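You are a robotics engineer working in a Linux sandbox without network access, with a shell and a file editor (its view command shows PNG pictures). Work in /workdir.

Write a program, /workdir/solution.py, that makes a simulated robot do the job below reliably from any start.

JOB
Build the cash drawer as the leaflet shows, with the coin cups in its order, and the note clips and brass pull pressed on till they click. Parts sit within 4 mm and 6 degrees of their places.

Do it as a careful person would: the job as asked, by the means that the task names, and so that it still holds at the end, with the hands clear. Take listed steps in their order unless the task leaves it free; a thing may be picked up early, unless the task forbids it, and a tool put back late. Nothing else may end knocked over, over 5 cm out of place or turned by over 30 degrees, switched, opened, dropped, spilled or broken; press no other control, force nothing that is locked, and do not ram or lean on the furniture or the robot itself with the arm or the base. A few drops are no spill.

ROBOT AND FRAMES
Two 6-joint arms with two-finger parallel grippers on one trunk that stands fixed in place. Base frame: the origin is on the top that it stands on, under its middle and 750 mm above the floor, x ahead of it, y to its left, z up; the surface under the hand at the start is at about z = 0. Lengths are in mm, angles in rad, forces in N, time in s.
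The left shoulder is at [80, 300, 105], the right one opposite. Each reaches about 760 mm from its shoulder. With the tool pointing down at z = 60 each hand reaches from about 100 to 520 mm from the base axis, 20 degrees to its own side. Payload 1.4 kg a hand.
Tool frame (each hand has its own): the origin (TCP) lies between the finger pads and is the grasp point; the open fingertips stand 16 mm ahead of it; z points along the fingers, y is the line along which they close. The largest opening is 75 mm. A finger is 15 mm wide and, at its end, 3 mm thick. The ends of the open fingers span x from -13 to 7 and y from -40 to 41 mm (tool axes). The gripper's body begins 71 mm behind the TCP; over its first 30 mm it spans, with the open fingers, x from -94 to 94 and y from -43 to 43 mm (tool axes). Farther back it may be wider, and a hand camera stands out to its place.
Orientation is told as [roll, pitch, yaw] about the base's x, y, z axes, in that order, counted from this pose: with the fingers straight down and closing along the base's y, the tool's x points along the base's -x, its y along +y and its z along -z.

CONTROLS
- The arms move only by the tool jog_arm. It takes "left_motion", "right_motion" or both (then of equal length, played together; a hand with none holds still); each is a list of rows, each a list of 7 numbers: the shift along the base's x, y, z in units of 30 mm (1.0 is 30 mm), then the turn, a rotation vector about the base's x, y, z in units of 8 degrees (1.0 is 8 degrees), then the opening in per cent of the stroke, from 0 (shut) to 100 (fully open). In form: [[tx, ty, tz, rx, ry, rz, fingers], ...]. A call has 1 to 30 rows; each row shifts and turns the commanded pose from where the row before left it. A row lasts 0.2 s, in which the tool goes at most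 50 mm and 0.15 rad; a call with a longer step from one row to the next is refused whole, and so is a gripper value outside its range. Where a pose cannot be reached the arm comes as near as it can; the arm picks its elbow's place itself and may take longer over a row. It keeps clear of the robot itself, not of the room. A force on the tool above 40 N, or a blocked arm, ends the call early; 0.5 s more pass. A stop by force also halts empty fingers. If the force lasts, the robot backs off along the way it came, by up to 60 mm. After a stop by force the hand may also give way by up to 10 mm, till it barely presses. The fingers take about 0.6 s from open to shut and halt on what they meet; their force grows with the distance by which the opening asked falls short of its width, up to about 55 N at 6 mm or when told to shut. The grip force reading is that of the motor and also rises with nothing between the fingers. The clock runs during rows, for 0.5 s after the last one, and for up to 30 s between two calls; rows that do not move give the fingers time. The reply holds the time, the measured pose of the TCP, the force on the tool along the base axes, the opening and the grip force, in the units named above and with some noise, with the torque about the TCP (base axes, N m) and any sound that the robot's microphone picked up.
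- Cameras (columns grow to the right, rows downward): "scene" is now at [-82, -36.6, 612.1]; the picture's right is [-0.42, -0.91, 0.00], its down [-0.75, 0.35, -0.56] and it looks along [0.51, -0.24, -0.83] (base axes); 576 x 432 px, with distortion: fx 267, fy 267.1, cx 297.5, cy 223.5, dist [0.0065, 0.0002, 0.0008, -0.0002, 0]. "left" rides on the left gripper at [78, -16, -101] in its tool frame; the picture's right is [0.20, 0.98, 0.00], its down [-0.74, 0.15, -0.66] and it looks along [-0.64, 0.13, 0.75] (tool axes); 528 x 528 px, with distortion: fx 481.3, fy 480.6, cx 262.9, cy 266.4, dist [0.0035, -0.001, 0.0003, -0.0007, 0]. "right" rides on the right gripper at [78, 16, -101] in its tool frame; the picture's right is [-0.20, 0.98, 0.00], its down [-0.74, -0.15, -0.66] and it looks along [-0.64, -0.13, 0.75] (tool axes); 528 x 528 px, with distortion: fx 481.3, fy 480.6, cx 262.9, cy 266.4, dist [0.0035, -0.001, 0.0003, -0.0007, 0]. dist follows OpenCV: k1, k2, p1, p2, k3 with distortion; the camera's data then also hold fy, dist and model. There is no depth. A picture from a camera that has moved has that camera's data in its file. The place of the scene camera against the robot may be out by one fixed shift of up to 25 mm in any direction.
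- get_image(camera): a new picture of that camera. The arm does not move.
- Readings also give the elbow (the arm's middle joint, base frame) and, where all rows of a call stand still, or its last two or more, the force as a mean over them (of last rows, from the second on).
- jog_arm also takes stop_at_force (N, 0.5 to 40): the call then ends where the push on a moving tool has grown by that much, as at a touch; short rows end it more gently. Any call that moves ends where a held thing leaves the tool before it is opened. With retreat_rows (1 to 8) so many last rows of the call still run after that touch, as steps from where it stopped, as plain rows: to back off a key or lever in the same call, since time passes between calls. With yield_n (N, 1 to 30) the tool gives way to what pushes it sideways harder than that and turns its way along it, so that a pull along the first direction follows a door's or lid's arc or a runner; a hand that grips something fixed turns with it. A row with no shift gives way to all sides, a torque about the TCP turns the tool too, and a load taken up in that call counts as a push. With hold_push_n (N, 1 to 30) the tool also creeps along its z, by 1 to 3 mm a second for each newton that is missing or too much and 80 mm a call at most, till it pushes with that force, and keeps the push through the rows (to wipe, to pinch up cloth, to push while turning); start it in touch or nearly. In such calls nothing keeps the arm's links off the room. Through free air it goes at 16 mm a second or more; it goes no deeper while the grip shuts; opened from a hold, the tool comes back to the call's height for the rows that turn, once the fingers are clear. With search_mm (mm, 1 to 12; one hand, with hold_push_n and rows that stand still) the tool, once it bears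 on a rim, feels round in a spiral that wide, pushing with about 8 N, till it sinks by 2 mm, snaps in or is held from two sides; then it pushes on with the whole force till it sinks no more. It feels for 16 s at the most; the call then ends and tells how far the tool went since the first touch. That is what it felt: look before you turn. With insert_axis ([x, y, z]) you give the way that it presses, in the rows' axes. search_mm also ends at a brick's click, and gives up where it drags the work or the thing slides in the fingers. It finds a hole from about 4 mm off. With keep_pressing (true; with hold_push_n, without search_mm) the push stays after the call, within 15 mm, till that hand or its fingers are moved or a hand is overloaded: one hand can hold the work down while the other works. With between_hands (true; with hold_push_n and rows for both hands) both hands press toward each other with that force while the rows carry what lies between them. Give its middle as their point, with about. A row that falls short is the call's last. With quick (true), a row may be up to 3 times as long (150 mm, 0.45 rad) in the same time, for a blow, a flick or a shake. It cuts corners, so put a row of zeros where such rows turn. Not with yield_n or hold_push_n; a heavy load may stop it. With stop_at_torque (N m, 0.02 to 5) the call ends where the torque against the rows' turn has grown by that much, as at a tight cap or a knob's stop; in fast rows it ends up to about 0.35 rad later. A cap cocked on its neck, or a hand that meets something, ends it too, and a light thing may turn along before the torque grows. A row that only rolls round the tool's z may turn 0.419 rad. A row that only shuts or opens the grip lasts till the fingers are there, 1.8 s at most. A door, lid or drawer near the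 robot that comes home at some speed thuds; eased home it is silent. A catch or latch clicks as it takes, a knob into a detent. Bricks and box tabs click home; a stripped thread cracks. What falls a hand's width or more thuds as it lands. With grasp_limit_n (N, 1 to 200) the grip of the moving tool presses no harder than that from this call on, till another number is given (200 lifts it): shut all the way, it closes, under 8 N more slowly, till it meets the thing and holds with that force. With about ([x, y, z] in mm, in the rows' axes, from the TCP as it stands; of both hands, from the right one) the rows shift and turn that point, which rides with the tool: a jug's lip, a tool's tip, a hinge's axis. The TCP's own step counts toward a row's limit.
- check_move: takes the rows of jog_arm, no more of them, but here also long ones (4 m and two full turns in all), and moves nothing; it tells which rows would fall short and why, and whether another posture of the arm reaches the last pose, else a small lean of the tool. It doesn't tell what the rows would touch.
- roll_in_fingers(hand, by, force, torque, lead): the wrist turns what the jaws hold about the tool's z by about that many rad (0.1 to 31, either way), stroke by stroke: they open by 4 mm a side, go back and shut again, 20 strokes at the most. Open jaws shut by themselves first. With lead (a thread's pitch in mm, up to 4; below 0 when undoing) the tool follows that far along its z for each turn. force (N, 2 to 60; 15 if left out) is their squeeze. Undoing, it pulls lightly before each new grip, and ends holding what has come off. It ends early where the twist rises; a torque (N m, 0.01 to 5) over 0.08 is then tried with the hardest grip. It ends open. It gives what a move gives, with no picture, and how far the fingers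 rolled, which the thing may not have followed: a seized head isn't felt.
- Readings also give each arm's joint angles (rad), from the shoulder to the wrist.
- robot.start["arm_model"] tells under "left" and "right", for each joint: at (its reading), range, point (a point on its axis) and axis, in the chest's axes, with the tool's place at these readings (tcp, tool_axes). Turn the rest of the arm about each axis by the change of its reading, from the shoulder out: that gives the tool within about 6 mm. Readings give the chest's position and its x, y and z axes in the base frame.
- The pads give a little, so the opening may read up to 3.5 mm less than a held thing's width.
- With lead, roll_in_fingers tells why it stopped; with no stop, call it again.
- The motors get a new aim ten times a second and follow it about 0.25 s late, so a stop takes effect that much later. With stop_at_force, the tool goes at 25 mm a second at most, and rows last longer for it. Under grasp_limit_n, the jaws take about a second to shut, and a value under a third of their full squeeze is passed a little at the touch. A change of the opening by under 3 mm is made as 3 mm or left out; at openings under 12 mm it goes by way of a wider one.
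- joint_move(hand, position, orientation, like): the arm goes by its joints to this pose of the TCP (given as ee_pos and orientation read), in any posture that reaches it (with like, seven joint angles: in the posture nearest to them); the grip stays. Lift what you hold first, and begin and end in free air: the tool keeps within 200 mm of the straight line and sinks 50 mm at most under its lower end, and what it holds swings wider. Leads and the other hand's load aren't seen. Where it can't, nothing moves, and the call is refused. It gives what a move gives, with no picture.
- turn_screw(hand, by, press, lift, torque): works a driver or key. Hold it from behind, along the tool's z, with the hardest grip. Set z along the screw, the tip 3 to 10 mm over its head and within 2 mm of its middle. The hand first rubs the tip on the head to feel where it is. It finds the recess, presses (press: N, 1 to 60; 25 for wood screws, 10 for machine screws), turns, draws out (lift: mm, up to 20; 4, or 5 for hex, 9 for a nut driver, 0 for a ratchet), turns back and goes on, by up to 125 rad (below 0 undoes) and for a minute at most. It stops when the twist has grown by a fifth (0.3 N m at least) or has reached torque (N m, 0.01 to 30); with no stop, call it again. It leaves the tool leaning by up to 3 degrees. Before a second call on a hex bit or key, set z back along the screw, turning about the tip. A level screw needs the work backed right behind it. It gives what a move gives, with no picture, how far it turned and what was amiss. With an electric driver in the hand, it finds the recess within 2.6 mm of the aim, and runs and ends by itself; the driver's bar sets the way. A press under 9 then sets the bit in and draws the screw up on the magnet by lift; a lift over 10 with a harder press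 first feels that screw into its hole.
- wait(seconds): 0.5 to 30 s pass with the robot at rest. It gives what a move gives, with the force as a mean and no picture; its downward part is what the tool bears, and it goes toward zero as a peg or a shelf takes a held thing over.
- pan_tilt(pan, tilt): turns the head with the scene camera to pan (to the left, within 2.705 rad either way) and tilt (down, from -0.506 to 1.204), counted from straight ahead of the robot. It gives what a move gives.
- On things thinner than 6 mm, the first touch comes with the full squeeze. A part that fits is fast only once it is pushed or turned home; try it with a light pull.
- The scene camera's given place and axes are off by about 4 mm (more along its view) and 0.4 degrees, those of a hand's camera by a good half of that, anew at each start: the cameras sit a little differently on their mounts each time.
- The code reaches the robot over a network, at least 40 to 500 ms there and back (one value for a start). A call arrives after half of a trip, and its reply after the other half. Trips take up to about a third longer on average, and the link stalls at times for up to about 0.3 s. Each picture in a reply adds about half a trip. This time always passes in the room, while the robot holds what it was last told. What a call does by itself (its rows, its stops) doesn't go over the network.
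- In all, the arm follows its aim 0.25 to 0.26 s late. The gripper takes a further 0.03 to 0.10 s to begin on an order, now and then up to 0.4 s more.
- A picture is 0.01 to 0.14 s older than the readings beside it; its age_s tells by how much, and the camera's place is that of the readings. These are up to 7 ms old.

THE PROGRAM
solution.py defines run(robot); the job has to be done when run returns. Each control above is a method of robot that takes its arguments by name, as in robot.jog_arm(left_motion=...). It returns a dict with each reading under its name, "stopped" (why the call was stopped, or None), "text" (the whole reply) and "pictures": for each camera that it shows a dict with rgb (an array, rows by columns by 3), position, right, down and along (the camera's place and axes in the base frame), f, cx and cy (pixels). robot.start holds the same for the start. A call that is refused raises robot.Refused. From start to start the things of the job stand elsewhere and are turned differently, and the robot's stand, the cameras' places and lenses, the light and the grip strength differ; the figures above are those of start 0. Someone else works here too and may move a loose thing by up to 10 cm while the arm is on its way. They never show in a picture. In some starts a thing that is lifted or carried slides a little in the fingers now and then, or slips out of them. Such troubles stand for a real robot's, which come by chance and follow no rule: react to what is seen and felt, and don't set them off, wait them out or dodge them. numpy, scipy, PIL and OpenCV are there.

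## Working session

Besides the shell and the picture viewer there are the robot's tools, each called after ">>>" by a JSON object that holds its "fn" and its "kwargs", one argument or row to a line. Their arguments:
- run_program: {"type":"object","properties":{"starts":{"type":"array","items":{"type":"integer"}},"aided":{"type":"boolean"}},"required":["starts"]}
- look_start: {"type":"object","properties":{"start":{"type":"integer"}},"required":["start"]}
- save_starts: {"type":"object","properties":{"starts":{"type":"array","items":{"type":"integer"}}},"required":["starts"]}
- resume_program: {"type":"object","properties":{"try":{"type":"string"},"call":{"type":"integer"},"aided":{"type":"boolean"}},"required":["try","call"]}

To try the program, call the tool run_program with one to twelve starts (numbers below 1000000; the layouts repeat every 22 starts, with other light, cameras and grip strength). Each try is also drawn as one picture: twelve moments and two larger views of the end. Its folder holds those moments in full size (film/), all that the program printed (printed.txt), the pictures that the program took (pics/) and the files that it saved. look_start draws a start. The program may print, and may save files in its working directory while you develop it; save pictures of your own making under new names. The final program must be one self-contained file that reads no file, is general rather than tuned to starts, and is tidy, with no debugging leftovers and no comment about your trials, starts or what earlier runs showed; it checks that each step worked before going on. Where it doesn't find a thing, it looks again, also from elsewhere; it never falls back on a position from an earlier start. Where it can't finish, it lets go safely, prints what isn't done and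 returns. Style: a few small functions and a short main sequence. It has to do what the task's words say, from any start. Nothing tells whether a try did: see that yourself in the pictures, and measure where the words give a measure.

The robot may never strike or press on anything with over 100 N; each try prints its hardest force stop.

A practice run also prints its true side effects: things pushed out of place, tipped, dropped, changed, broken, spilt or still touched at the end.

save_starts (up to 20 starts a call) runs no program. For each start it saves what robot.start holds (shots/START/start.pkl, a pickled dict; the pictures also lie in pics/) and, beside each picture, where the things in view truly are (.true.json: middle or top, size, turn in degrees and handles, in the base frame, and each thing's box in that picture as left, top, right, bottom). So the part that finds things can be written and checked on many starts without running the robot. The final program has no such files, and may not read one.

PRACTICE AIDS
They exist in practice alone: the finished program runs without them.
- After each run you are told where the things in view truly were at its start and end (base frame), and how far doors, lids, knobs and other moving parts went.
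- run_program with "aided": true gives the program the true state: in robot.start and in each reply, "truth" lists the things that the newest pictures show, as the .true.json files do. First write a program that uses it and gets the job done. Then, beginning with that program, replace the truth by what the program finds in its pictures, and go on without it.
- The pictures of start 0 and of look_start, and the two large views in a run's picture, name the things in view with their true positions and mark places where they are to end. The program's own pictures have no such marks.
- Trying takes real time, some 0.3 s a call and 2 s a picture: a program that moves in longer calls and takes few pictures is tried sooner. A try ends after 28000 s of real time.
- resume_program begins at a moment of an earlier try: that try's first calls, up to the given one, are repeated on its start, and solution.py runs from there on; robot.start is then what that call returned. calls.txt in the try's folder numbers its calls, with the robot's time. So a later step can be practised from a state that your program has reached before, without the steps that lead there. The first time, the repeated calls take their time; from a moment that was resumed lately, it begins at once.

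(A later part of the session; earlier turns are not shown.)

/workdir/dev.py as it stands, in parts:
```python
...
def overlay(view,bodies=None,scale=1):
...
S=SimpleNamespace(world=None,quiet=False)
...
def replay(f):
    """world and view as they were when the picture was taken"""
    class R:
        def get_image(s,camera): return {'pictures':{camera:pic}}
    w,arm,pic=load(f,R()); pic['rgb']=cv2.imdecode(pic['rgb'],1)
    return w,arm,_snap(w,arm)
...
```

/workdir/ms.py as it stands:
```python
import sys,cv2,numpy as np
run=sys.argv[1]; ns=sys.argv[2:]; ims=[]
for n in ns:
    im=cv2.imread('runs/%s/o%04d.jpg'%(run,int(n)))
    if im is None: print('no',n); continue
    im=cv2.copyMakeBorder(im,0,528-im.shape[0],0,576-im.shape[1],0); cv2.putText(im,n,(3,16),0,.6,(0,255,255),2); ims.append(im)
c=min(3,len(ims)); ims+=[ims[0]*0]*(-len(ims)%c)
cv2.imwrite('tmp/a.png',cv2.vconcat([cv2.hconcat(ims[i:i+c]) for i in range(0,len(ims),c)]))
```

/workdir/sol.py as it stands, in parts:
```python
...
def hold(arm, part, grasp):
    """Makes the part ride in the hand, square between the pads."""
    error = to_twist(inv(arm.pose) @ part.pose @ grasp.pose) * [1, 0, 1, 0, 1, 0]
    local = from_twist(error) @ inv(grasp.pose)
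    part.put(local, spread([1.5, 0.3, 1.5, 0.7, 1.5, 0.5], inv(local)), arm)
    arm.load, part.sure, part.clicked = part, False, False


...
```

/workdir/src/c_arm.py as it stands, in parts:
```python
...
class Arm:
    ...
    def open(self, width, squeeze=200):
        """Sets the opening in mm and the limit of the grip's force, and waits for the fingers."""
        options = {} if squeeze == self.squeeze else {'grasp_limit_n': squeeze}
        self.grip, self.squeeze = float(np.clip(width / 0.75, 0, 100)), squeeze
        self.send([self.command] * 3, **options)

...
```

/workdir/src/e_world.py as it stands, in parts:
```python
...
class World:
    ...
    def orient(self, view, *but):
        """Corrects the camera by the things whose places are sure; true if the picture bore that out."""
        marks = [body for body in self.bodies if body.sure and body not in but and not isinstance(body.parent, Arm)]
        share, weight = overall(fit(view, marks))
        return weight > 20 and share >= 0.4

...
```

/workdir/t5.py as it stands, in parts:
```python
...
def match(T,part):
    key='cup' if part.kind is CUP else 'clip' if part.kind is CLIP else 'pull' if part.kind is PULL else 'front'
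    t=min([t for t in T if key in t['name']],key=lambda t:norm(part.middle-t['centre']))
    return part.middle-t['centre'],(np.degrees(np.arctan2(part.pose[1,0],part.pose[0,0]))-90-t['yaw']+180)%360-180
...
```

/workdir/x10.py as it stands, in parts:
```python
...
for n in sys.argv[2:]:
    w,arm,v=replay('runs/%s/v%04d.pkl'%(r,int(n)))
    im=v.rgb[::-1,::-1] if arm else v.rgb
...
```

View /workdir/tmp/a.png

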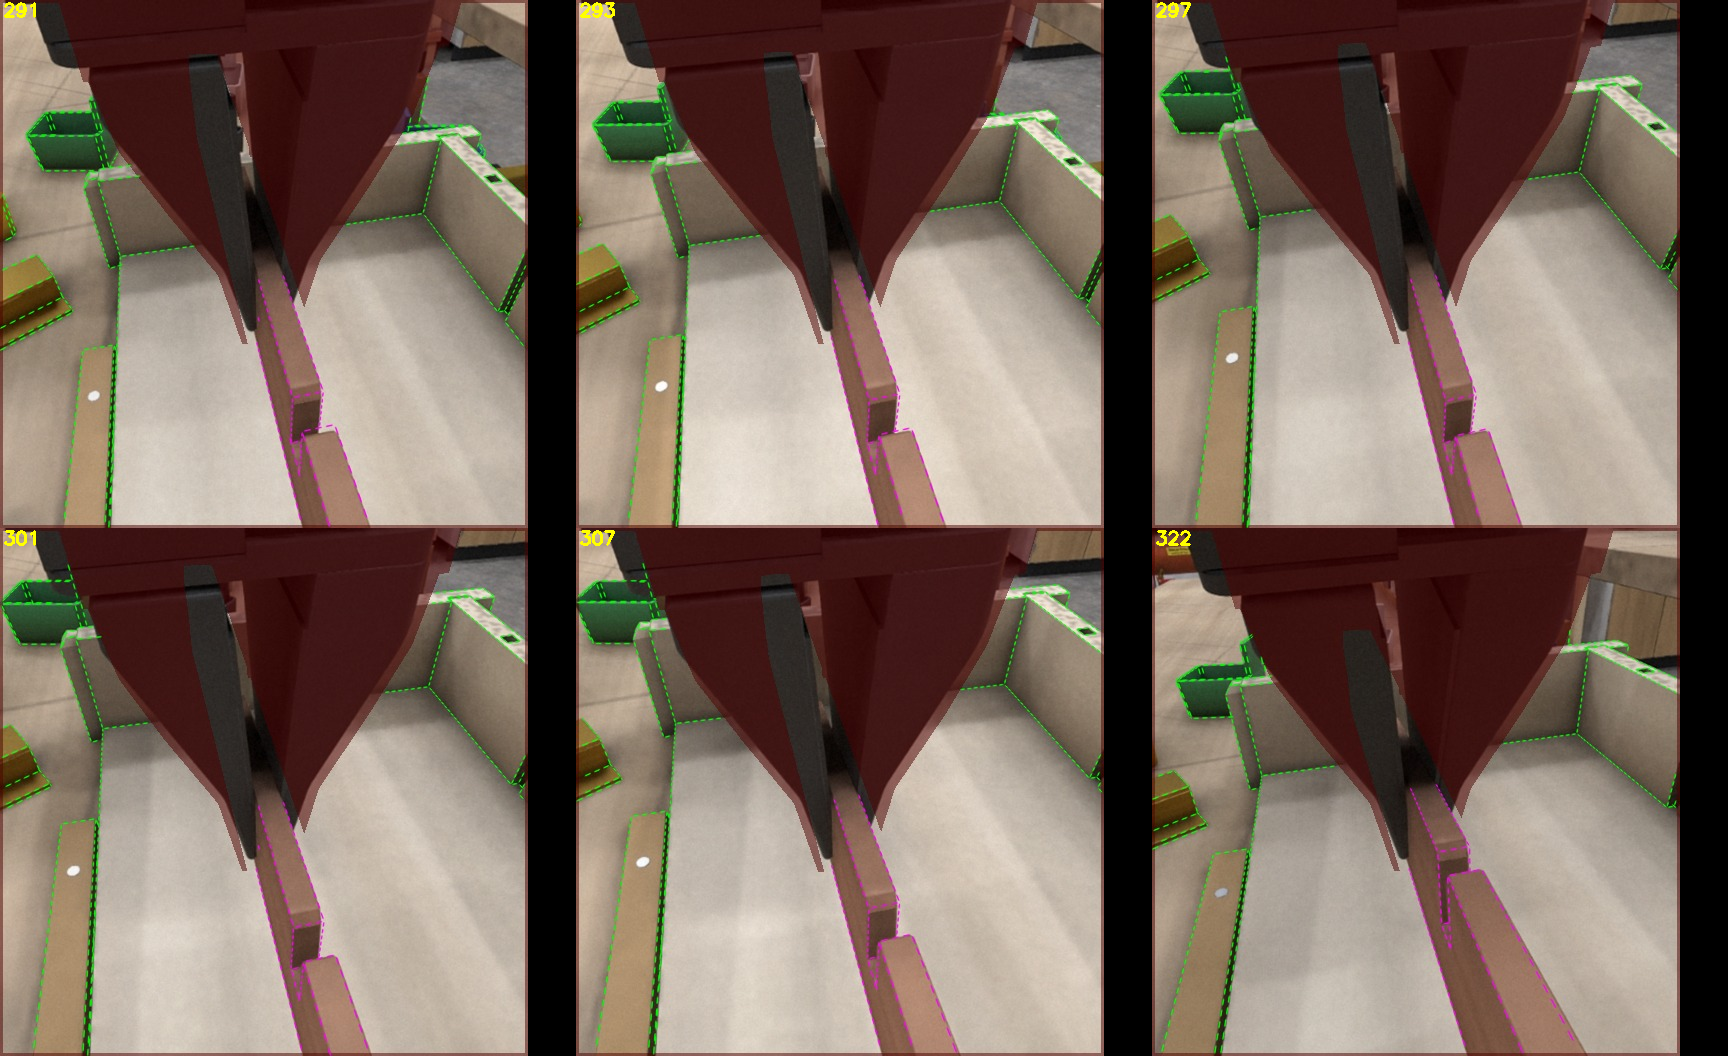

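```bash
cd /workdir && grep -v "^  fit\|^$" runs/035_start25/log.txt | awk '/LEG cross rail/{c++} c==2' | grep -v "in hand" | cut -c1-130 | head -40; echo; grep -v "^  fit\|^$" runs/035_start34/log.txt | awk '/LEG divider/{c++} c==1' | cut -c1-130 | head -70
```

```text
LEG cross rail  right grasp 14 tilt 8 skew 0 -> home tilt 8 0s
 hold [360] width 5.0 (-0.1 0.3 1.4 | 0.03 0.07 0.06)
   step [372] [0. 0.] top 53.3 (-0.7 -4.5 49.9 | 1.41 0.18 0.32) F 2 1 1
   step [374] [0. 0.] top 47.8 (0.5 -3.1 46.3 | 0.64 0.01 -0.20) F -5 -7 -2
   step [376] [0. 0.] top 44.7 (1.0 -2.6 44.3 | -0.16 -0.48 -0.13) F -3 -5 1
   step [378] [0. 0.] top 46.4 (-0.3 -2.8 42.5 | -1.62 -0.60 0.17) F 2 -0 5
   slide [379] [2.5 0. ] -> [ 1.29 -2.95 42.92] F -5 -6 -0
   step [381] [ 1.29 -2.95] top 42.1 (-0.2 -2.8 37.9 | -1.72 -0.44 0.49) F 5 7 4
   step [383] [-0.21 -2.71] top 42.1 (-0.1 -2.6 36.9 | -2.13 -0.58 0.37) F 4 8 5
   slide [384] [ 2.29 -2.71] -> [ 0.56 -2.78 40.62] F -6 -2 3
   step [386] [ 0.56 -2.78] top 42.3 (1.0 -3.1 35.7 | -2.70 -0.67 0.13) F 4 7 4
   slide [387] [-2.71 -2.71] -> [-3.07 -3.63 40.11] F 5 6 4
   step [389] [-3.07 -3.63] top 42.7 (-1.2 -4.3 35.6 | -2.90 -0.99 0.49) F 3 6 3
   slide [390] [-1.41 -0.21] -> [-3.04 -2.56 39.86] F -3 -4 2
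   step [392] [-3.04 -2.56] top 42.9 (-0.3 -4.3 34.9 | -3.24 -1.28 0.09) F 4 7 4
   slide [393] [-1.41 -5.21] -> [-1.66 -7.43 40.29] F 5 6 4
   step [395] [-1.66 -7.43] top 43.1 (0.1 -6.9 35.7 | -3.03 -0.81 -0.01) F 5 7 4
   slide [396] [ 0.19 -5.21] -> [-1.4  -5.28 39.58] F -4 -3 2
   step [398] [-1.4  -5.28] top 44.0 (0.1 -6.9 34.6 | -3.84 -0.61 -0.03) F 4 6 4
   slide [399] [ 0.19 -0.21] -> [-1.05 -5.07 40.7 ] F -3 -4 2
   step [401] [-1.05 -5.07] top 44.8 (0.5 -6.9 36.0 | -3.62 -0.45 -0.26) F 4 5 4
   WORKED to 44.8 [401] (0.5 -6.9 36.0 | -3.62 -0.45 -0.26)
cross rail: it does not go in
RECOVER [401] [('left', 75.1, False), ('right', 5.0, True)]
FOLLOW FAILED from [ 0.56 -0.39  2.57  1.21  2.04  1.75] to [ 0.83 -0.52  2.3   1.51  1.98  2.01] at [ 0.82 -0.52  2.3   1.5   1.9
FOLLOW FAILED from [ 0.81 -0.52  2.3   1.5   1.98  1.89] to [ 0.94 -0.66  2.26  1.51  1.97  2.01] at [ 0.92 -0.67  2.26  1.49  1.9
locate cross rail [413]
LOCATED cross rail [419] (161.3 -261.4 16.9 | 0.16 -0.33 -158.68)

LEG divider  right grasp 12 tilt 0 skew 0 -> home tilt 0 0s
 hold [228] width 5.4 (0.6 -1.3 1.2 | 0.30 0.32 0.05)
   in hand [230] (-1.0 0.0 -0.4 | 0.15 -1.38 -0.05) off (-25.2 -390.2 22.9 | -1.19 -0.55 -89.88)
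   in hand [233] (-1.3 -0.0 -0.1 | 0.19 -1.35 -0.01) off (0.2 -0.7 71.7 | -0.37 -0.04 0.29)
   in hand [235] (-1.6 -0.0 0.2 | 0.15 -1.11 0.01) off (-0.3 -0.6 60.0 | -0.33 0.18 -0.21)
   in hand [238] (-1.4 -0.0 0.1 | 0.11 -1.28 -0.00) off (-0.9 0.0 48.3 | -0.07 -0.03 -0.17)
   step [238] [-0.8  0. ] top 48.4 (-0.9 0.0 48.3 | -0.07 -0.03 -0.17) F 0 -0 2
   in hand [240] (-1.5 -0.1 0.1 | 0.06 -1.38 -0.02) off (-1.0 -0.3 38.2 | -0.01 -0.02 0.06)
   step [240] [-0.8  0. ] top 38.3 (-1.0 -0.3 38.2 | -0.01 -0.02 0.06) F -0 2 3
   in hand [242] (-1.8 -0.1 0.3 | 0.01 -1.68 -0.05) off (-0.9 -0.2 28.6 | -0.01 -0.23 -0.17)
   step [242] [-0.8  0. ] top 29.0 (-0.9 -0.2 28.6 | -0.01 -0.23 -0.17) F -0 0 2
   in hand [244] (-1.8 -0.1 0.3 | 0.01 -2.14 -0.13) off (-0.9 -0.4 20.0 | -0.04 -0.56 0.03)
   step [244] [-0.8  0. ] top 20.9 (-0.9 -0.4 20.0 | -0.04 -0.56 0.03) F 1 0 2
   in hand [246] (-1.8 -0.1 0.4 | 0.03 -2.00 -0.15) off (-1.4 -0.0 15.3 | 0.00 -0.04 -0.07)
   step [246] [-0.8  0. ] top 15.3 (-1.4 -0.0 15.3 | 0.00 -0.04 -0.07) F 2 1 7
   in hand [248] (-1.6 -0.1 0.3 | 0.03 -2.05 -0.15) off (-1.7 -0.0 15.1 | -0.01 -0.21 -0.07)
   step [248] [-0.8  0. ] top 15.4 (-1.7 -0.0 15.1 | -0.01 -0.21 -0.07) F 2 1 11
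   slide [251] [1.7 0. ] -> [-0.45 -0.15 15.11] F -7 -1 1
   in hand [253] (-1.9 -0.1 0.4 | 0.03 -1.80 -0.14) off (-1.3 0.1 14.6 | 0.04 0.61 0.21)
   step [253] [-0.45 -0.15] top 15.6 (-1.3 0.1 14.6 | 0.04 0.61 0.21) F 4 1 11
   slide [254] [-3.3  0. ] -> [-2.42  0.26 15.87] F 6 1 7
   in hand [256] (-1.7 -0.1 0.5 | 0.00 -1.71 -0.12) off (-2.0 0.3 14.8 | 0.07 0.25 -0.11)
   step [256] [-2.42  0.26] top 15.3 (-2.0 0.3 14.8 | 0.07 0.25 -0.11) F 4 -1 11
   slide [258] [-2.   2.5] -> [-1.96  1.63 15.38] F -1 -3 5
   in hand [260] (-1.7 -0.1 0.4 | -0.01 -1.59 -0.12) off (-2.0 0.4 14.8 | -0.02 0.09 -0.16)
   step [260] [-1.96  1.63] top 14.9 (-2.0 0.4 14.8 | -0.02 0.09 -0.16) F 5 1 13
   slide [261] [-2.  -2.5] -> [-1.43 -1.74 15.36] F 5 4 5
   in hand [263] (-1.8 -0.1 0.4 | -0.03 -1.62 -0.12) off (-2.0 0.0 14.9 | 0.14 0.07 0.06)
   step [263] [-1.43 -1.74] top 15.0 (-2.0 0.0 14.9 | 0.14 0.07 0.06) F 2 1 11
   slide [266] [-0.4 -2.5] -> [-1.08 -1.71 15.44] F 4 4 8
   in hand [268] (-1.8 -0.1 0.4 | -0.07 -1.56 -0.11) off (-1.9 -0.6 14.7 | 0.27 0.38 -0.08)
   step [268] [-1.08 -1.71] top 15.4 (-1.9 -0.6 14.7 | 0.27 0.38 -0.08) F 4 0 11
   slide [271] [-0.4  2.5] -> [-1.47  1.78 15.92] F 5 -1 6
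   in hand [273] (-1.8 -0.1 0.4 | -0.03 -1.38 -0.10) off (-1.9 0.1 14.7 | 0.16 0.35 -0.33)
   step [273] [-1.47  1.78] top 15.3 (-1.9 0.1 14.7 | 0.16 0.35 -0.33) F 6 -1 9
   slide [276] [1.7 1.4] -> [-1.07  1.23 16.13] F -4 -1 3
   in hand [278] (-1.8 -0.1 0.4 | -0.02 -1.29 -0.08) off (-2.0 0.4 14.9 | 0.01 -0.01 -0.23)
   step [278] [-1.07  1.23] top 14.9 (-2.0 0.4 14.9 | 0.01 -0.01 -0.23) F 6 0 6
   slide [279] [-3.8  1.4] -> [-3.15  0.79 15.7 ] F 7 -0 5
   in hand [281] (-1.7 -0.1 0.4 | -0.03 -1.24 -0.08) off (-2.3 0.4 15.0 | 0.12 -0.22 -0.25)
   step [281] [-3.15  0.79] top 15.4 (-2.3 0.4 15.0 | 0.12 -0.22 -0.25) F 3 0 10
   slide [283] [-3.8 -1.4] -> [-3.13 -1.2  16.14] F -2 0 5
   in hand [285] (-1.9 -0.1 0.5 | -0.03 -1.21 -0.08) off (-2.7 -0.2 15.3 | 0.32 -0.52 0.17)
   step [285] [-3.13 -1.2 ] top 16.2 (-2.7 -0.2 15.3 | 0.32 -0.52 0.17) F -1 1 9
   slide [288] [ 2.2 -1.4] -> [ 0.15 -0.7  15.32] F -2 3 2
   in hand [290] (-1.9 -0.1 0.5 | -0.08 -1.13 -0.10) off (-1.2 0.1 14.7 | 0.20 0.34 0.19)
   step [290] [ 0.15 -0.7 ] top 15.3 (-1.2 0.1 14.7 | 0.20 0.34 0.19) F 1 -0 9
   slide [293] [3.2 0. ] -> [-0.2  -0.4  16.57] F -6 -1 3
   in hand [295] (-1.8 -0.1 0.4 | -0.04 -1.13 -0.08) off (-1.8 -0.2 14.8 | 0.01 0.14 -0.38)
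   step [295] [-0.2 -0.4] top 15.1 (-1.8 -0.2 14.8 | 0.01 0.14 -0.38) F 5 0 5
   slide [297] [-4.8  0. ] -> [-4.14 -0.47 15.34] F -0 -0 3
   in hand [299] (-1.9 -0.1 0.5 | -0.06 -1.17 -0.09) off (-2.3 -0.2 15.1 | 0.19 -0.44 -0.18)
   step [299] [-4.14 -0.47] top 15.8 (-2.3 -0.2 15.1 | 0.19 -0.44 -0.18) F 2 0 10
   slide [302] [-2.72  4.  ] -> [-2.49  2.67 15.91] F 6 -2 6
   in hand [304] (-2.0 -0.1 0.5 | 0.00 -0.94 -0.10) off (-2.4 1.0 15.0 | -0.46 0.15 -0.19)
   step [304] [-2.49  2.67] top 15.3 (-2.4 1.0 15.0 | -0.46 0.15 -0.19) F 2 0 10
   slide [307] [-2.72 -4.  ] -> [-2.   -2.66 15.65] F 4 4 4
   in hand [309] (-1.8 -0.1 0.5 | -0.05 -1.12 -0.07) off (-2.8 -0.0 15.1 | 0.12 -0.00 0.38)
   step [309] [-2.   -2.66] top 15.1 (-2.8 -0.0 15.1 | 0.12 -0.00 0.38) F 1 2 8
   slide [312] [-0.16 -4.  ] -> [-1.63 -2.22 15.39] F -5 2 3
   in hand [314] (-1.9 -0.1 0.5 | -0.08 -1.07 -0.06) off (-2.3 -0.8 14.7 | 0.35 0.43 -0.05)
   step [314] [-1.63 -2.22] top 15.5 (-2.3 -0.8 14.7 | 0.35 0.43 -0.05) F 2 -0 10
   slide [317] [-0.16  4.  ] -> [-1.92  2.69 16.72] F 4 -2 4
   in hand [319] (-1.9 -0.1 0.4 | -0.01 -0.93 -0.08) off (-2.3 1.1 15.0 | -0.40 0.28 -0.05)
   step [319] [-1.92  2.69] top 15.5 (-2.3 1.1 15.0 | -0.40 0.28 -0.05) F 6 0 4
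   slide [322] [3.2  2.24] -> [-0.3   1.76 16.66] F -1 -1 1
   in hand [324] (-1.9 -0.1 0.5 | 0.01 -0.86 -0.06) off (-2.1 0.8 15.2 | -0.22 0.24 0.22)
   step [324] [-0.3   1.76] top 15.6 (-2.1 0.8 15.2 | -0.22 0.24 0.22) F 5 2 4
   slide [327] [-5.6   2.24] -> [-4.6   1.39 15.77] F 3 -2 3
   in hand [329] (-2.0 -0.1 0.6 | 0.01 -0.74 -0.07) off (-2.7 1.0 15.2 | -0.35 -0.07 0.29)
```

```bash
cd /workdir && cat > st.py <<'EOF'
import sys,re,glob
rows=[]
for f in sorted(glob.glob('runs/%s*/log.txt'%sys.argv[1])):
    s=f.split('start')[1].split('/')[0]; name=None; steps=[]
    for l in open(f):
        if l.startswith('LEG'): name=l.split()[1:3]; name='cup' if 'cup' in name else ' '.join(name)[:7]; arm=('L' if ' left ' in l else 'R')+l.split('home tilt')[-1].split()[0][:2]; steps=[]
        m=re.match(r'   step \[(\d+)\] \[.*?\] top (\S+) \((\S+) (\S+) (\S+) \| (\S+) (\S+) (\S+)\)',l)
        if m: steps.append([float(x) for x in m.groups()])
        if l.startswith(('   slide','   peck')): steps.append(None)
        if 'WORKED' in l:
            out='';n=0;last=None
            for k,st in enumerate(steps):
                if st is None:
                    if not n: out+=' B%.0f(%.1f,%.1f)'%(last[1],last[2],last[3]); h=last[1]
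                    n+=1
                else:
                    if n and st[1]<h-3: out+='x%d>(%.1f,%.1f)'%(n,st[2],st[3]); n=0
                    last=st
            if n: out+='x%d FAIL'%n
            rows.append((name,s,arm,out,last)); steps=[]
for name in sorted({r[0] for r in rows}):
    rs=[r for r in rows if r[0]==name]; ok=[r for r in rs if not r[3]]
    print(name,len(rs),'direct',len(ok),' '.join('%.1f,%.1f/%.0f'%(r[4][2],r[4][3],r[4][1]) for r in ok[:int(sys.argv[2]) if len(sys.argv)>2 else 12]))
    for r in rs:
        if r[3]: print('   ',r[1],r[2],'[%d]'%r[4][0],r[3],'end %.1f,%.1f/%.0f'%(r[4][2],r[4][3],r[4][1]))
EOF
python st.py 035
```

```text
back bo 11 direct 8 0.3,0.5/0 0.4,0.2/0 0.3,0.2/1 0.7,-0.4/-0 0.5,0.1/0 0.7,-0.1/0 0.2,0.2/0 0.5,0.2/0
    25 R16 [189]  B53(0.3,-1.4)x20 FAIL end 7.9,-3.2/53
    25 R16 [267]  B43(0.6,1.0)x1>(1.1,1.3) B21(1.1,2.5)x1>(1.4,2.1) B12(1.2,3.7)x1>(1.3,2.3) B8(1.1,3.4)x11>(2.0,4.8) end 1.7,4.7/5
    30 R0 [155]  B6(0.5,0.6)x1>(0.5,-0.2) end 0.5,0.2/-1
brass p 7 direct 6 -0.5,0.5/2 -0.8,0.6/3 -0.5,-0.6/3 -0.3,-0.1/3 -0.4,-0.7/3 -0.8,0.8/3
    24 R0 [1248]  B17(0.4,0.3)x8>(-1.9,3.9) B5(-1.0,3.8)x20 FAIL end -1.1,7.0/5
cross r 11 direct 8 0.4,0.9/2 -0.1,0.3/-3 0.9,1.8/-2 0.2,0.6/-2 0.2,-0.1/-0 0.3,0.1/1 1.0,0.7/3 0.5,0.4/-1
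    25 R8 [328]  B42(-0.7,-1.0)x9 FAIL end 1.6,-5.7/47
    25 R8 [401]  B46(-0.3,-2.8)x1>(-0.2,-2.8) B42(-0.1,-2.6)x6 FAIL end 0.5,-6.9/45
    34 R8 [210]  B38(1.0,2.9)x5>(0.1,-2.5) B7(0.0,-2.9)x3>(-0.0,-2.9) end 0.1,-2.7/5
cup 42 direct 38 1.2,1.0/1 0.2,-0.6/-1 0.6,-0.0/-1 -0.8,-0.3/-0 0.6,-0.6/1 0.0,0.4/-1 0.2,0.7/-0 0.3,-0.4/0 0.9,-0.8/1 0.5,1.5/-1 -0.1,1.2/0 0.4,1.0/-1
    23 R8 [660]  B35(-0.9,-0.0)x1>(3.0,-2.0) end 1.0,-1.2/1
    23 R8 [967]  B30(0.5,2.0)x9>(-2.6,-0.9) end -0.7,-0.9/-0
    28 R0 [778]  B34(1.3,-2.1)x6>(2.3,5.1) B30(2.4,3.5)x2>(2.0,5.0) end 1.5,3.9/-1
    30 R0 [846]  B34(1.3,-1.4)x3>(-1.4,0.1) end -0.6,1.2/-1
divider 33 direct 5 0.6,0.0/1 2.3,1.1/3 1.9,0.7/1 1.8,0.3/3 1.8,0.2/2
    23 R0 [380]  B16(-2.2,-0.6)x20 FAIL end -2.1,-0.2/17
    23 R0 [414]  B52(2.0,1.6)x2>(0.8,1.1) end 2.4,0.8/2
    23 R0 [506]  B15(-1.4,-0.1)x11>(2.5,0.6) end 2.4,0.8/5
    24 R0 [375]  B16(-2.2,-0.1)x20>(1.6,-1.2) B6(1.9,-0.7)x1 FAIL end 1.6,-0.6/3
    24 R0 [500]  B17(-0.6,0.2)x20 FAIL end 1.4,-0.4/15
    28 R0 [322]  B15(-1.4,-0.4)x20 FAIL end -1.3,-0.2/16
    28 R0 [437]  B16(-0.4,0.5)x20 FAIL end -1.1,-0.4/16
    28 R0 [461]  B51(1.0,1.9)x1>(2.8,-0.9) end 2.8,-0.2/-1
    28 R0 [590]  B16(-0.6,0.3)x20 FAIL end -0.9,-0.2/16
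    30 R0 [328]  B16(-1.1,0.4)x20 FAIL end -1.4,-0.3/16
    30 R0 [448]  B16(-0.9,0.2)x20 FAIL end -1.7,-0.4/17
    30 R0 [485]  B46(2.1,0.8)x1>(2.3,0.1) B35(3.4,0.9)x1>(3.1,0.4) B14(3.2,0.2)x1>(3.0,0.3) end 2.7,0.5/2
    30 R0 [613]  B15(-1.2,0.0)x20 FAIL end -1.9,-0.4/16
    33 R0 [324]  B16(-2.0,-0.3)x11>(2.4,-0.0) end 2.2,-0.0/0
    34 R0 [339]  B15(-1.7,-0.0)x20 FAIL end -1.3,0.1/16
    34 R0 [468]  B52(0.8,1.1)x2>(-1.1,1.0) B15(-0.7,1.0)x20 FAIL end -2.1,1.2/16
    34 R0 [608]  B58(3.4,0.7)x1>(3.4,-0.1) B46(3.2,0.1)x1>(3.1,0.3) B26(3.1,-0.1)x1>(2.7,0.9) B16(2.7,1.2)x2>(2.8,0.6) B10(3.0,0.7)x20 FAIL end 10.5,4.8/78
    34 R0 [856]  B57(3.6,-0.3)x13>(-5.6,7.7) B33(-7.0,8.0)x14>(-18.2,-1.3) B17(-19.7,-1.0)x20 FAIL end -19.3,0.6/19
    34 R0 [968]  B18(-3.7,1.0)x20 FAIL end -1.1,1.2/21
    34 R0 [1090]  B20(-5.7,0.2)x20 FAIL end -2.8,0.9/20
    36 R0 [333]  B17(-2.4,-0.6)x20 FAIL end -3.5,-1.2/18
    36 R0 [371]  B50(2.7,0.1)x1>(2.9,-0.1) B36(2.5,-0.2)x1>(2.2,-0.3) B27(2.1,-0.4)x1>(1.5,-0.3) end 1.9,-0.4/4
    36 R0 [461]  B17(-2.3,-0.7)x10>(2.1,-0.2) B10(1.9,0.0)x1>(1.8,0.1) end 1.9,-0.2/4
    4 R8 [322]  B16(-0.2,-0.1)x20 FAIL end -0.4,0.2/16
    4 R8 [437]  B17(-0.4,0.5)x20 FAIL end -2.0,0.1/17
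    4 R8 [555]  B16(-2.4,0.7)x20>(2.9,-0.2) end 3.0,-0.2/1
    4 R0 [686]  B16(-1.5,-0.1)x20 FAIL end -1.2,-0.3/17
    40 R0 [358]  B18(-2.7,-0.5)x17>(1.6,0.5) B11(1.6,0.6)x1>(1.7,0.7) end 1.6,1.1/4
note cl 21 direct 15 2.2,-0.3/1 1.8,0.2/1 0.9,-0.5/-0 0.1,0.4/1 0.1,0.5/2 2.1,0.4/1 0.6,0.3/1 1.0,-0.1/-0 -0.0,-0.6/0 1.4,-0.0/1 0.6,-0.2/-1 1.1,-0.7/0
    23 L8 [1163]  B7(-0.0,-0.4)x2>(-11.8,-0.5) end -12.2,-0.3/-3
    24 L40 [924]  B10(2.0,-3.9)x1>(0.4,0.0) end 0.4,-0.0/2
    24 R8 [1059]  B8(-0.0,0.1)x7>(2.4,-0.3) end 2.6,-0.1/-1
    28 L0 [1083]  B9(-1.3,-1.1)x1>(1.9,-0.3) end 0.8,-0.1/1
    36 R16 [1101]  B9(0.5,0.8)x1>(1.2,-0.3) end 1.7,-1.1/0
    4 L16 [1108]  B9(0.1,0.7)x1>(2.5,-0.2) end 2.7,-0.2/-0
oak fro 7 direct 4 -1.2,0.2/3 -0.1,0.7/3 -0.3,1.0/3 -0.6,0.5/4
    23 R16 [573]  B56(-0.3,0.0)x5>(-0.4,-0.0) end -0.1,0.3/3
    33 R16 [371]  B23(-1.1,1.0)x1>(-0.8,0.9) B9(-0.8,1.0)x1>(-0.6,1.0) end -0.6,1.0/2
    36 R8 [519]  B56(-0.1,1.1)x2>(-2.3,0.7) B51(-2.5,0.6)x1>(-1.1,0.7) B29(-1.3,1.4)x1>(-0.7,1.5) B18(-0.4,1.5)x1>(-0.3,1.2) end -0.3,1.2/3
```

```bash
cd /workdir && cat > z.py <<'EOF'
# zoomed raw | overlay of a saved view: z.py RUN n x0 y0 size [n x0 y0 size ...]
from dev import *
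S.quiet=2
run=sys.argv[1]; a=list(map(int,sys.argv[2:])); cols=[]
for n,x,y,s in zip(*[iter(a)]*4):
    w,arm,v=replay('runs/%s/v%04d.pkl'%(run,n)); k=max(1,round(560/s))
    w.orient(v)
    raw=cv2.resize(v.rgb,None,fx=k,fy=k,interpolation=cv2.INTER_CUBIC)[::-1,::-1]; v.open[:]=1; ov=overlay(v,scale=k)
    cols.append(cv2.vconcat([cv2.resize(np.ascontiguousarray(im[y*k:(y+s)*k,x*k:(x+s)*k]),(500,500)) for im in (raw,ov)]))
cv2.imwrite('tmp/a.png',cv2.hconcat(cols)[...,::-1])
EOF
python ms.py 035_start34 224 230 240; cp tmp/a.png tmp/b.png; python z.py 035_start25 288 250 350 130 291 250 350 130 360 250 350 130 2>&1 | tail -1;  python z.py 035_start25 288 250 350 130 291 250 350 130 283 180 250 240
```

```text
no 224
FileNotFoundError: [Errno 2] No such file or directory: 'runs/035_start25/v0360.pkl'[ WARN:0@0.008] global loadsave.cpp:275 findDecoder imread_('runs/035_start34/o0224.jpg'): can't open/read file: check file path/integrity
Traceback (most recent call last):
  File "/workdir/z.py", line 6, in <module>
    w,arm,v=replay('runs/%s/v%04d.pkl'%(run,n)); k=max(1,round(560/s))
            ~~~~~~^^^^^^^^^^^^^^^^^^^^^^^^^^^^^
  File "/workdir/dev.py", line 70, in replay
    w,arm,pic=load(f,R()); pic['rgb']=cv2.imdecode(pic['rgb'],1)
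              ~~~~^^^^^^^
  File "/workdir/dev.py", line 38, in load
    return U(open(f,'rb')).load()
             ~~~~^^^^^^^^
FileNotFoundError: [Errno 2] No such file or directory: 'runs/035_start25/v0283.pkl'
```

View /workdir/tmp/b.png

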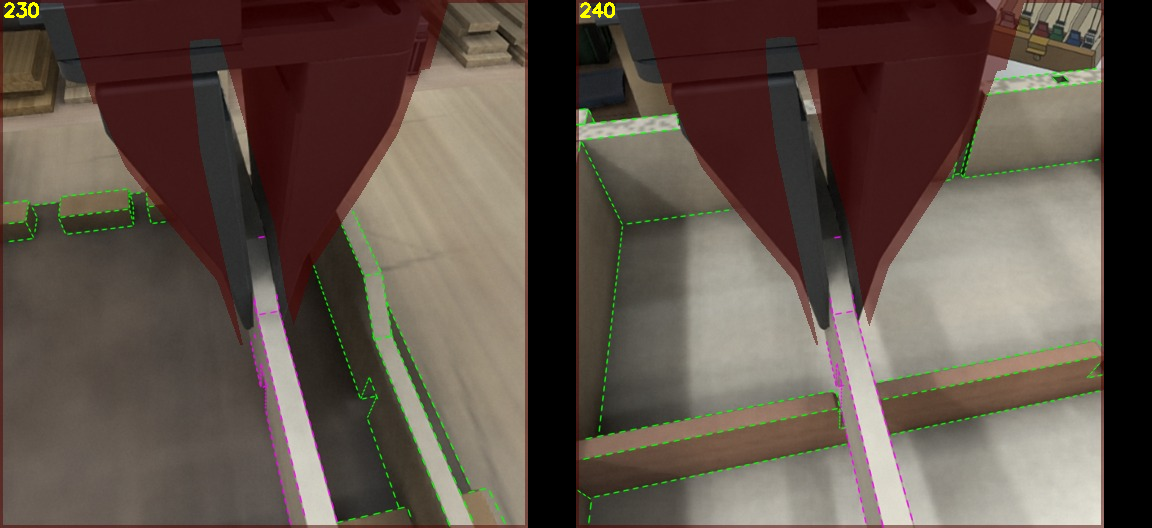

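```bash
cd /workdir && python z.py 035_start25 288 250 350 130 291 250 350 130 && cp tmp/a.png tmp/b.png && python z.py 035_start34 230 200 230 180 230 310 240 180 && python -c "
import cv2; cv2.imwrite('tmp/a.png',cv2.hconcat([cv2.imread('tmp/b.png'),cv2.imread('tmp/a.png')]))"
```

```text
(no output)
```

View /workdir/tmp/a.png

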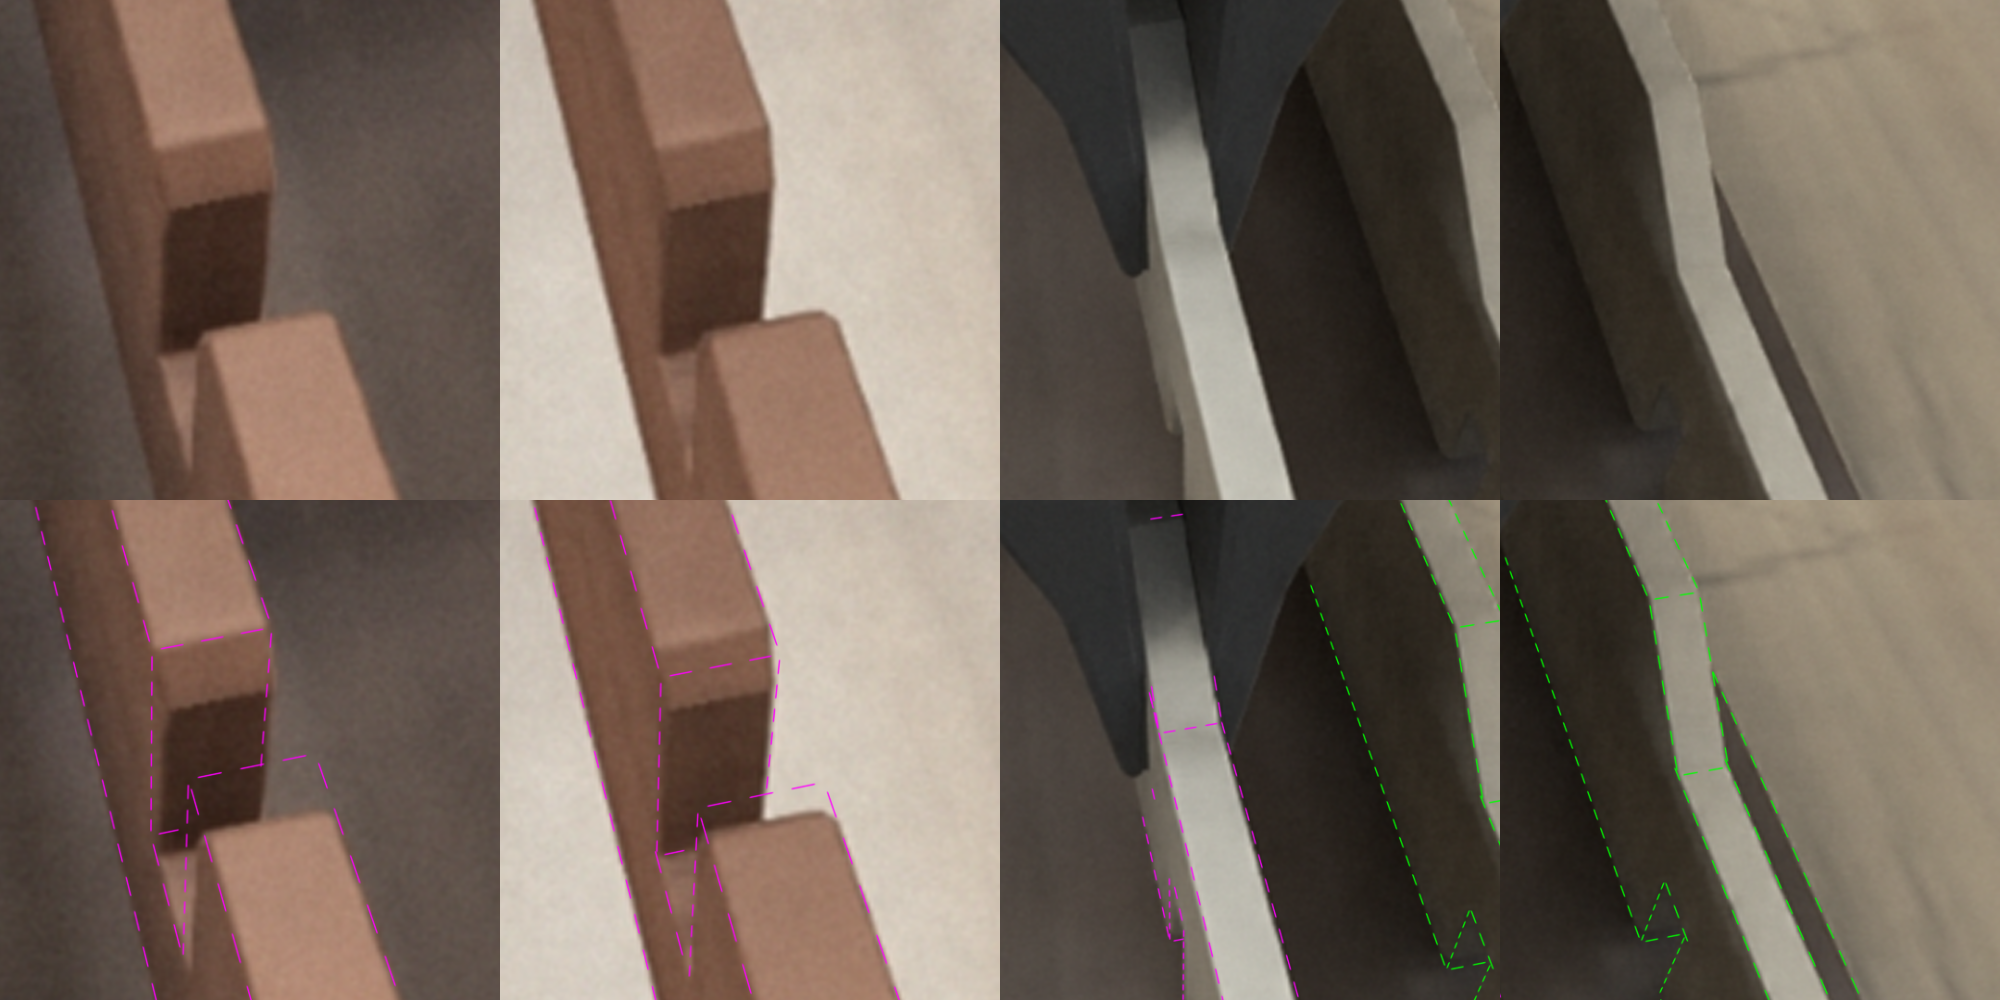

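```bash
cd /workdir && cat > st2.py <<'EOF'
import sys,re,glob,numpy as np
np.set_printoptions(precision=1,suppress=True,linewidth=200)
num=lambda s:np.array([float(x) for x in re.findall(r'-?\d+\.\d+',s)])
rows=[]
for f in sorted(glob.glob('runs/%s*/log.txt'%sys.argv[1])):
    s=f.split('start')[1].split('/')[0]
    for l in open(f):
        if l.startswith('LEG'): name=l.split()[1:3]; name='cup' if 'cup' in name else ' '.join(name)[:7]; g=('L' if ' left ' in l else 'R')+l.split('grasp ')[1].split()[0]; hands=[]; blocked=False
        if l.startswith(' hold'): hold=num(l)[1:]; hands=[]
        if 'in hand' in l: hands.append(num(l)[:6])
        if 'slide' in l or 'peck' in l: blocked=True
        if 'WORKED' in l and num(l)[0]<5:
            e=num(l)[1:]; rows.append('%s %3s %3s%s hold %s first %s third %s last %s | seat %s'%(name,s,g,'*'*blocked,hold[[0,2,4]],hands[0][[0,2,4]],hands[min(2,len(hands)-1)][[0,2,4]],hands[-1][[0,2,4]],e))
for r in sorted(rows):
    if re.match(sys.argv[2],r): print(r)
EOF
python st2.py 035 'div|cross|back|oak'
```

```text
back bo   4  R2 hold [ 1.2  0.5 -0. ] first [ 0.3 -1.4  0.1] third [ 0.5 -1.6  0.1] last [ 0.6 -1.6  0.1] | seat [ 0.2  0.2 -0.3  0.3  0.1  0.1]
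back bo  23 R27 hold [-1.1 -0.4  0.2] first [ 0.6 -0.   0.1] third [ 0.2  0.3 -0.2] last [ 0.3  0.2 -0.2] | seat [ 0.3  0.5  0.3  0.  -0.3 -0.1]
back bo  24 R21 hold [ 0.6  0.1 -0.1] first [0.3 0.5 0.2] third [0.2 0.6 0. ] last [0.3 0.6 0. ] | seat [ 0.4  0.2 -0.1 -0.1  0.1 -0.1]
back bo  28 R21 hold [0.3 2.  0.1] first [-0.2 -2.4  0. ] third [-0.5 -2.  -0.4] last [-0.3 -2.  -0.3] | seat [ 0.3  0.2  0.5  0.2  0.  -0.1]
back bo  30 R21* hold [-1.  -0.9 -0.1] first [-0.3  1.   0.4] third [-0.6  1.  -0.1] last [-0.4  0.6 -0.2] | seat [ 0.5  0.2 -1.1 -0.1  0.2  0.1]
back bo  33 R27 hold [-0.2 -1.6  0.1] first [-0.4  1.8 -0.1] third [-0.6  1.9 -0.3] last [-0.4  1.7 -0.5] | seat [ 0.7 -0.4 -0.3 -0.  -0.5 -0.3]
back bo  34 R33 hold [1.  1.5 0.3] first [-1.5 -2.1 -0.1] third [-1.7 -2.3 -0.4] last [-1.7 -2.6 -0.5] | seat [ 0.5  0.1  0.3 -0.1 -0.2 -0. ]
back bo  36 R27 hold [ 0.7 -0.6  0.1] first [-1.4  0.3 -0.2] third [-1.5  0.5 -0.2] last [-1.4  0.5 -0.8] | seat [ 0.7 -0.1  0.3 -0.  -0.2 -0.2]
back bo  40 R27 hold [-0.1  0.1 -0.1] first [-0.9  0.   0.2] third [-1.5  0.4 -0. ] last [-1.1 -0.5 -0.2] | seat [ 0.5  0.2 -0.1 -0.1 -0.2 -0.2]
cross r   4 R20 hold [-0.5 -0.3 -0.2] first [-0.   1.  -1.4] third [-0.2  1.8 -2.3] last [-0.4  2.8 -2.5] | seat [ 1.   0.7  2.3  0.4 -0.2  0.6]
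cross r  23 R21 hold [-1.3 -1.2 -0.3] first [ 1.2  1.4 -1.1] third [ 0.9  2.3 -2. ] last [ 1.   3.6 -5.8] | seat [ 0.4  0.9 -1.2 -1.1  0.1  0.3]
cross r  24 R15 hold [ 0.3 -2.1  0.1] first [ 0.9  3.3 -0.7] third [ 0.8  3.8 -0.2] last [ 0.2  5.7 -1.2] | seat [-0.1  0.3 -4.1 -0.4  0.1  0.2]
cross r  28 R26 hold [ 0.5 -1.  -0.3] first [ 0.6  2.  -0.6] third [ 0.5  2.6 -0.3] last [ 0.3  3.4 -0.5] | seat [ 0.9  1.8 -3.3  0.5 -0.5  0.3]
cross r  30 R15 hold [0.6 0.2 0.1] first [-1.   0.5 -0.7] third [-1.2  1.  -0.5] last [-1.4  2.3 -1.9] | seat [ 0.2  0.6 -3.  -0.2  0.1  0.1]
cross r  33 R21 hold [0.2 0.4 0. ] first [-1.1  0.2 -1.7] third [-1.4  0.9 -2.2] last [-1.5  2.5 -3.6] | seat [ 0.2 -0.1 -3.6 -1.4  0.  -0.1]
cross r  34 R27* hold [-0.8  0.8 -0.3] first [-1.7 -0.8 -2.2] third [-2.5 -0.6 -4. ] last [-1.9  1.2 -6.4] | seat [ 0.1 -2.7 -1.4 -2.6 -0.4  0.4]
cross r  36 R21 hold [-0.8 -0.5 -0.1] first [ 0.9  0.9 -1.2] third [ 0.5  1.6 -1.9] last [ 0.4  3.3 -3.5] | seat [ 0.3  0.1 -2.9 -1.5  0.2 -0. ]
cross r  40 R21 hold [1.2 0.9 0.2] first [-1.5 -1.  -1.6] third [-1.8 -0.2 -2.2] last [-1.9  2.4 -4.8] | seat [ 0.5  0.4 -2.6 -0.8 -0.2  0.4]
divider   4  R8* hold [-0.4  0.4 -0.2] first [-0.5  0.1 -0.1] third [-0.8  0.4 -0. ] last [-2.   1.2 -1. ] | seat [ 3.  -0.2 -0.7  0.1 -0.8  0.2]
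divider   4 R12* hold [-0.4  1.1 -0.1] first [-0.1 -0.9 -0. ] third [-0.2 -0.6  0.3] last [-1.5  1.9  0.9] | seat [ 1.8  0.2  0.5  0.5 -0.9  0.2]
divider  23 R12* hold [ 0.7 -0.6 -0.1] first [-1.2  1.   0.2] third [-1.6  1.  -2. ] last [-2.4  1.6 -3.2] | seat [ 2.4  0.8  2.8  0.1 -1.1  0. ]
divider  23 R12* hold [-0.9  0.9 -0. ] first [ 0.3 -1.2  0. ] third [-0.6 -1.1 -1. ] last [-1.6  0.5 -2.5] | seat [ 2.4  0.8  0.9 -0.6 -0.7  0.1]
divider  24 R12* hold [-0.3  1.4 -0.1] first [-0.8 -1.1 -0.4] third [-0.7 -0.6 -0.9] last [-0.3 -0.9 -3.1] | seat [ 1.6 -0.6  2.3 -0.2 -0.6  0.2]
divider  24 R12* hold [-0.8  0.5 -0. ] first [ 0.1  0.1 -1.2] third [ 0.5 -0.2 -1.5] last [ 0.7  0.1 -3.2] | seat [ 0.6  0.  -0.   0.2 -0.9 -0.1]
divider  28 R12* hold [-0.5  1.7  0.1] first [-1.  -0.7 -1.6] third [-1.2 -0.5 -1.1] last [-1.8  0.  -1.6] | seat [ 2.3  1.1 -0.3  0.1 -1.8  0.1]
divider  28 R12* hold [0.6 0.6 0.1] first [-1.2  0.5 -1.9] third [-1.5  1.1 -0.8] last [-2.3  1.5 -0.1] | seat [ 2.8 -0.2 -1.2  0.2 -0.2  0. ]
divider  30 R12* hold [ 0.3  1.1 -0.1] first [-1.5 -0.3 -1.4] third [-1.5 -0.2 -1.1] last [-1.7  0.1 -2.1] | seat [ 1.9  0.7 -0.8  0.  -1.3  0.1]
divider  30 R12* hold [ 0.3 -0.5  0. ] first [-1.9  1.3 -1.3] third [-2.3  1.8 -0.9] last [-2.8  1.9 -0.8] | seat [ 2.7  0.5  1.4 -0.2  0.3  0.2]
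divider  33 R12 hold [ 0.1  0.2 -0. ] first [-0.9  0.7  0.2] third [-1.1  1.   0.6] last [-1.6  1.1 -1.2] | seat [ 1.8  0.3 -0.   0.3 -1.6  0.2]
divider  33 R12* hold [-0.2 -0.5 -0.2] first [-1.   1.2  0.1] third [-1.1  1.5  0.7] last [-2.3  2.1 -1.5] | seat [ 2.2 -0.  -1.1  0.1 -0.7 -0.1]
divider  36 R12* hold [ 0.5  1.  -0.1] first [-0.5 -0.6 -1.6] third [-0.6 -1.   1.9] last [-0.8 -0.7  0.1] | seat [ 1.9 -0.2  2.  -0.2 -1.1  0. ]
divider  36 R12* hold [-0.1 -1.4 -0.1] first [-0.7  2.  -1.1] third [-0.6  1.9 -1.6] last [-0.8  1.7 -2.6] | seat [ 1.9 -0.4  3.8 -0.4  0.1 -0. ]
divider  40 R12* hold [-1.   0.1 -0.1] first [ 0.3 -0.6 -2.2] third [ 0.3 -0.5 -1.7] last [-0.1  0.4 -2.5] | seat [ 1.6  1.1  3.8 -0.4  0.1  0.1]
oak fro   4 R20 hold [-0.7  2.1 -0.1] first [ 0.6 -1.9 -0.6] third [ 0.8 -1.9 -0.5] last [ 0.8 -2.1 -0. ] | seat [-0.6  0.5  1.7  0.6 -0.4  0.1]
oak fro  23 R34* hold [-1.2 -0.1  0.1] first [ 1.1 -0.8 -0.8] third [ 1.5 -1.4 -0.8] last [ 1.9 -1.4 -3.5] | seat [-0.1  0.3  1.6  0.6  0.1  0. ]
oak fro  24 R28 hold [-0.3 -0.6 -0.2] first [-1.  -0.9  0.1] third [-1.4 -0.5 -0.3] last [-0.9 -1.  -1.1] | seat [-1.2  0.2  1.4  0.7 -0.3  0.1]
oak fro  28 R20 hold [ 0.7  1.1 -0.1] first [-0.5 -1.1 -0.6] third [-0.5 -1.1 -0.7] last [-0.8 -1.4  2.4] | seat [-0.1  0.7  0.6  0.7 -0.5  0.3]
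oak fro  30 R20 hold [-0.9  0.1 -0.1] first [ 0.8  0.1 -0.7] third [ 1.   0.  -0.6] last [ 1.  0. -1.] | seat [-0.3  1.   1.   0.6 -0.4  0.2]
oak fro  33 R34* hold [ 0.9 -0.5  0. ] first [-0.6  0.5 -0.4] third [-0.4  0.3 -0.6] last [-0.4  0.3 -2.5] | seat [-0.6  1.   0.9  0.5 -0.1  0.1]
oak fro  36 R28* hold [-0.7  1.   0.1] first [ 0.7 -0.5 -1. ] third [ 0.6 -0.6 -1.1] last [ 1.4  0.1 -8.2] | seat [-0.3  1.2  1.1  0.6 -0.1 -0. ]
```

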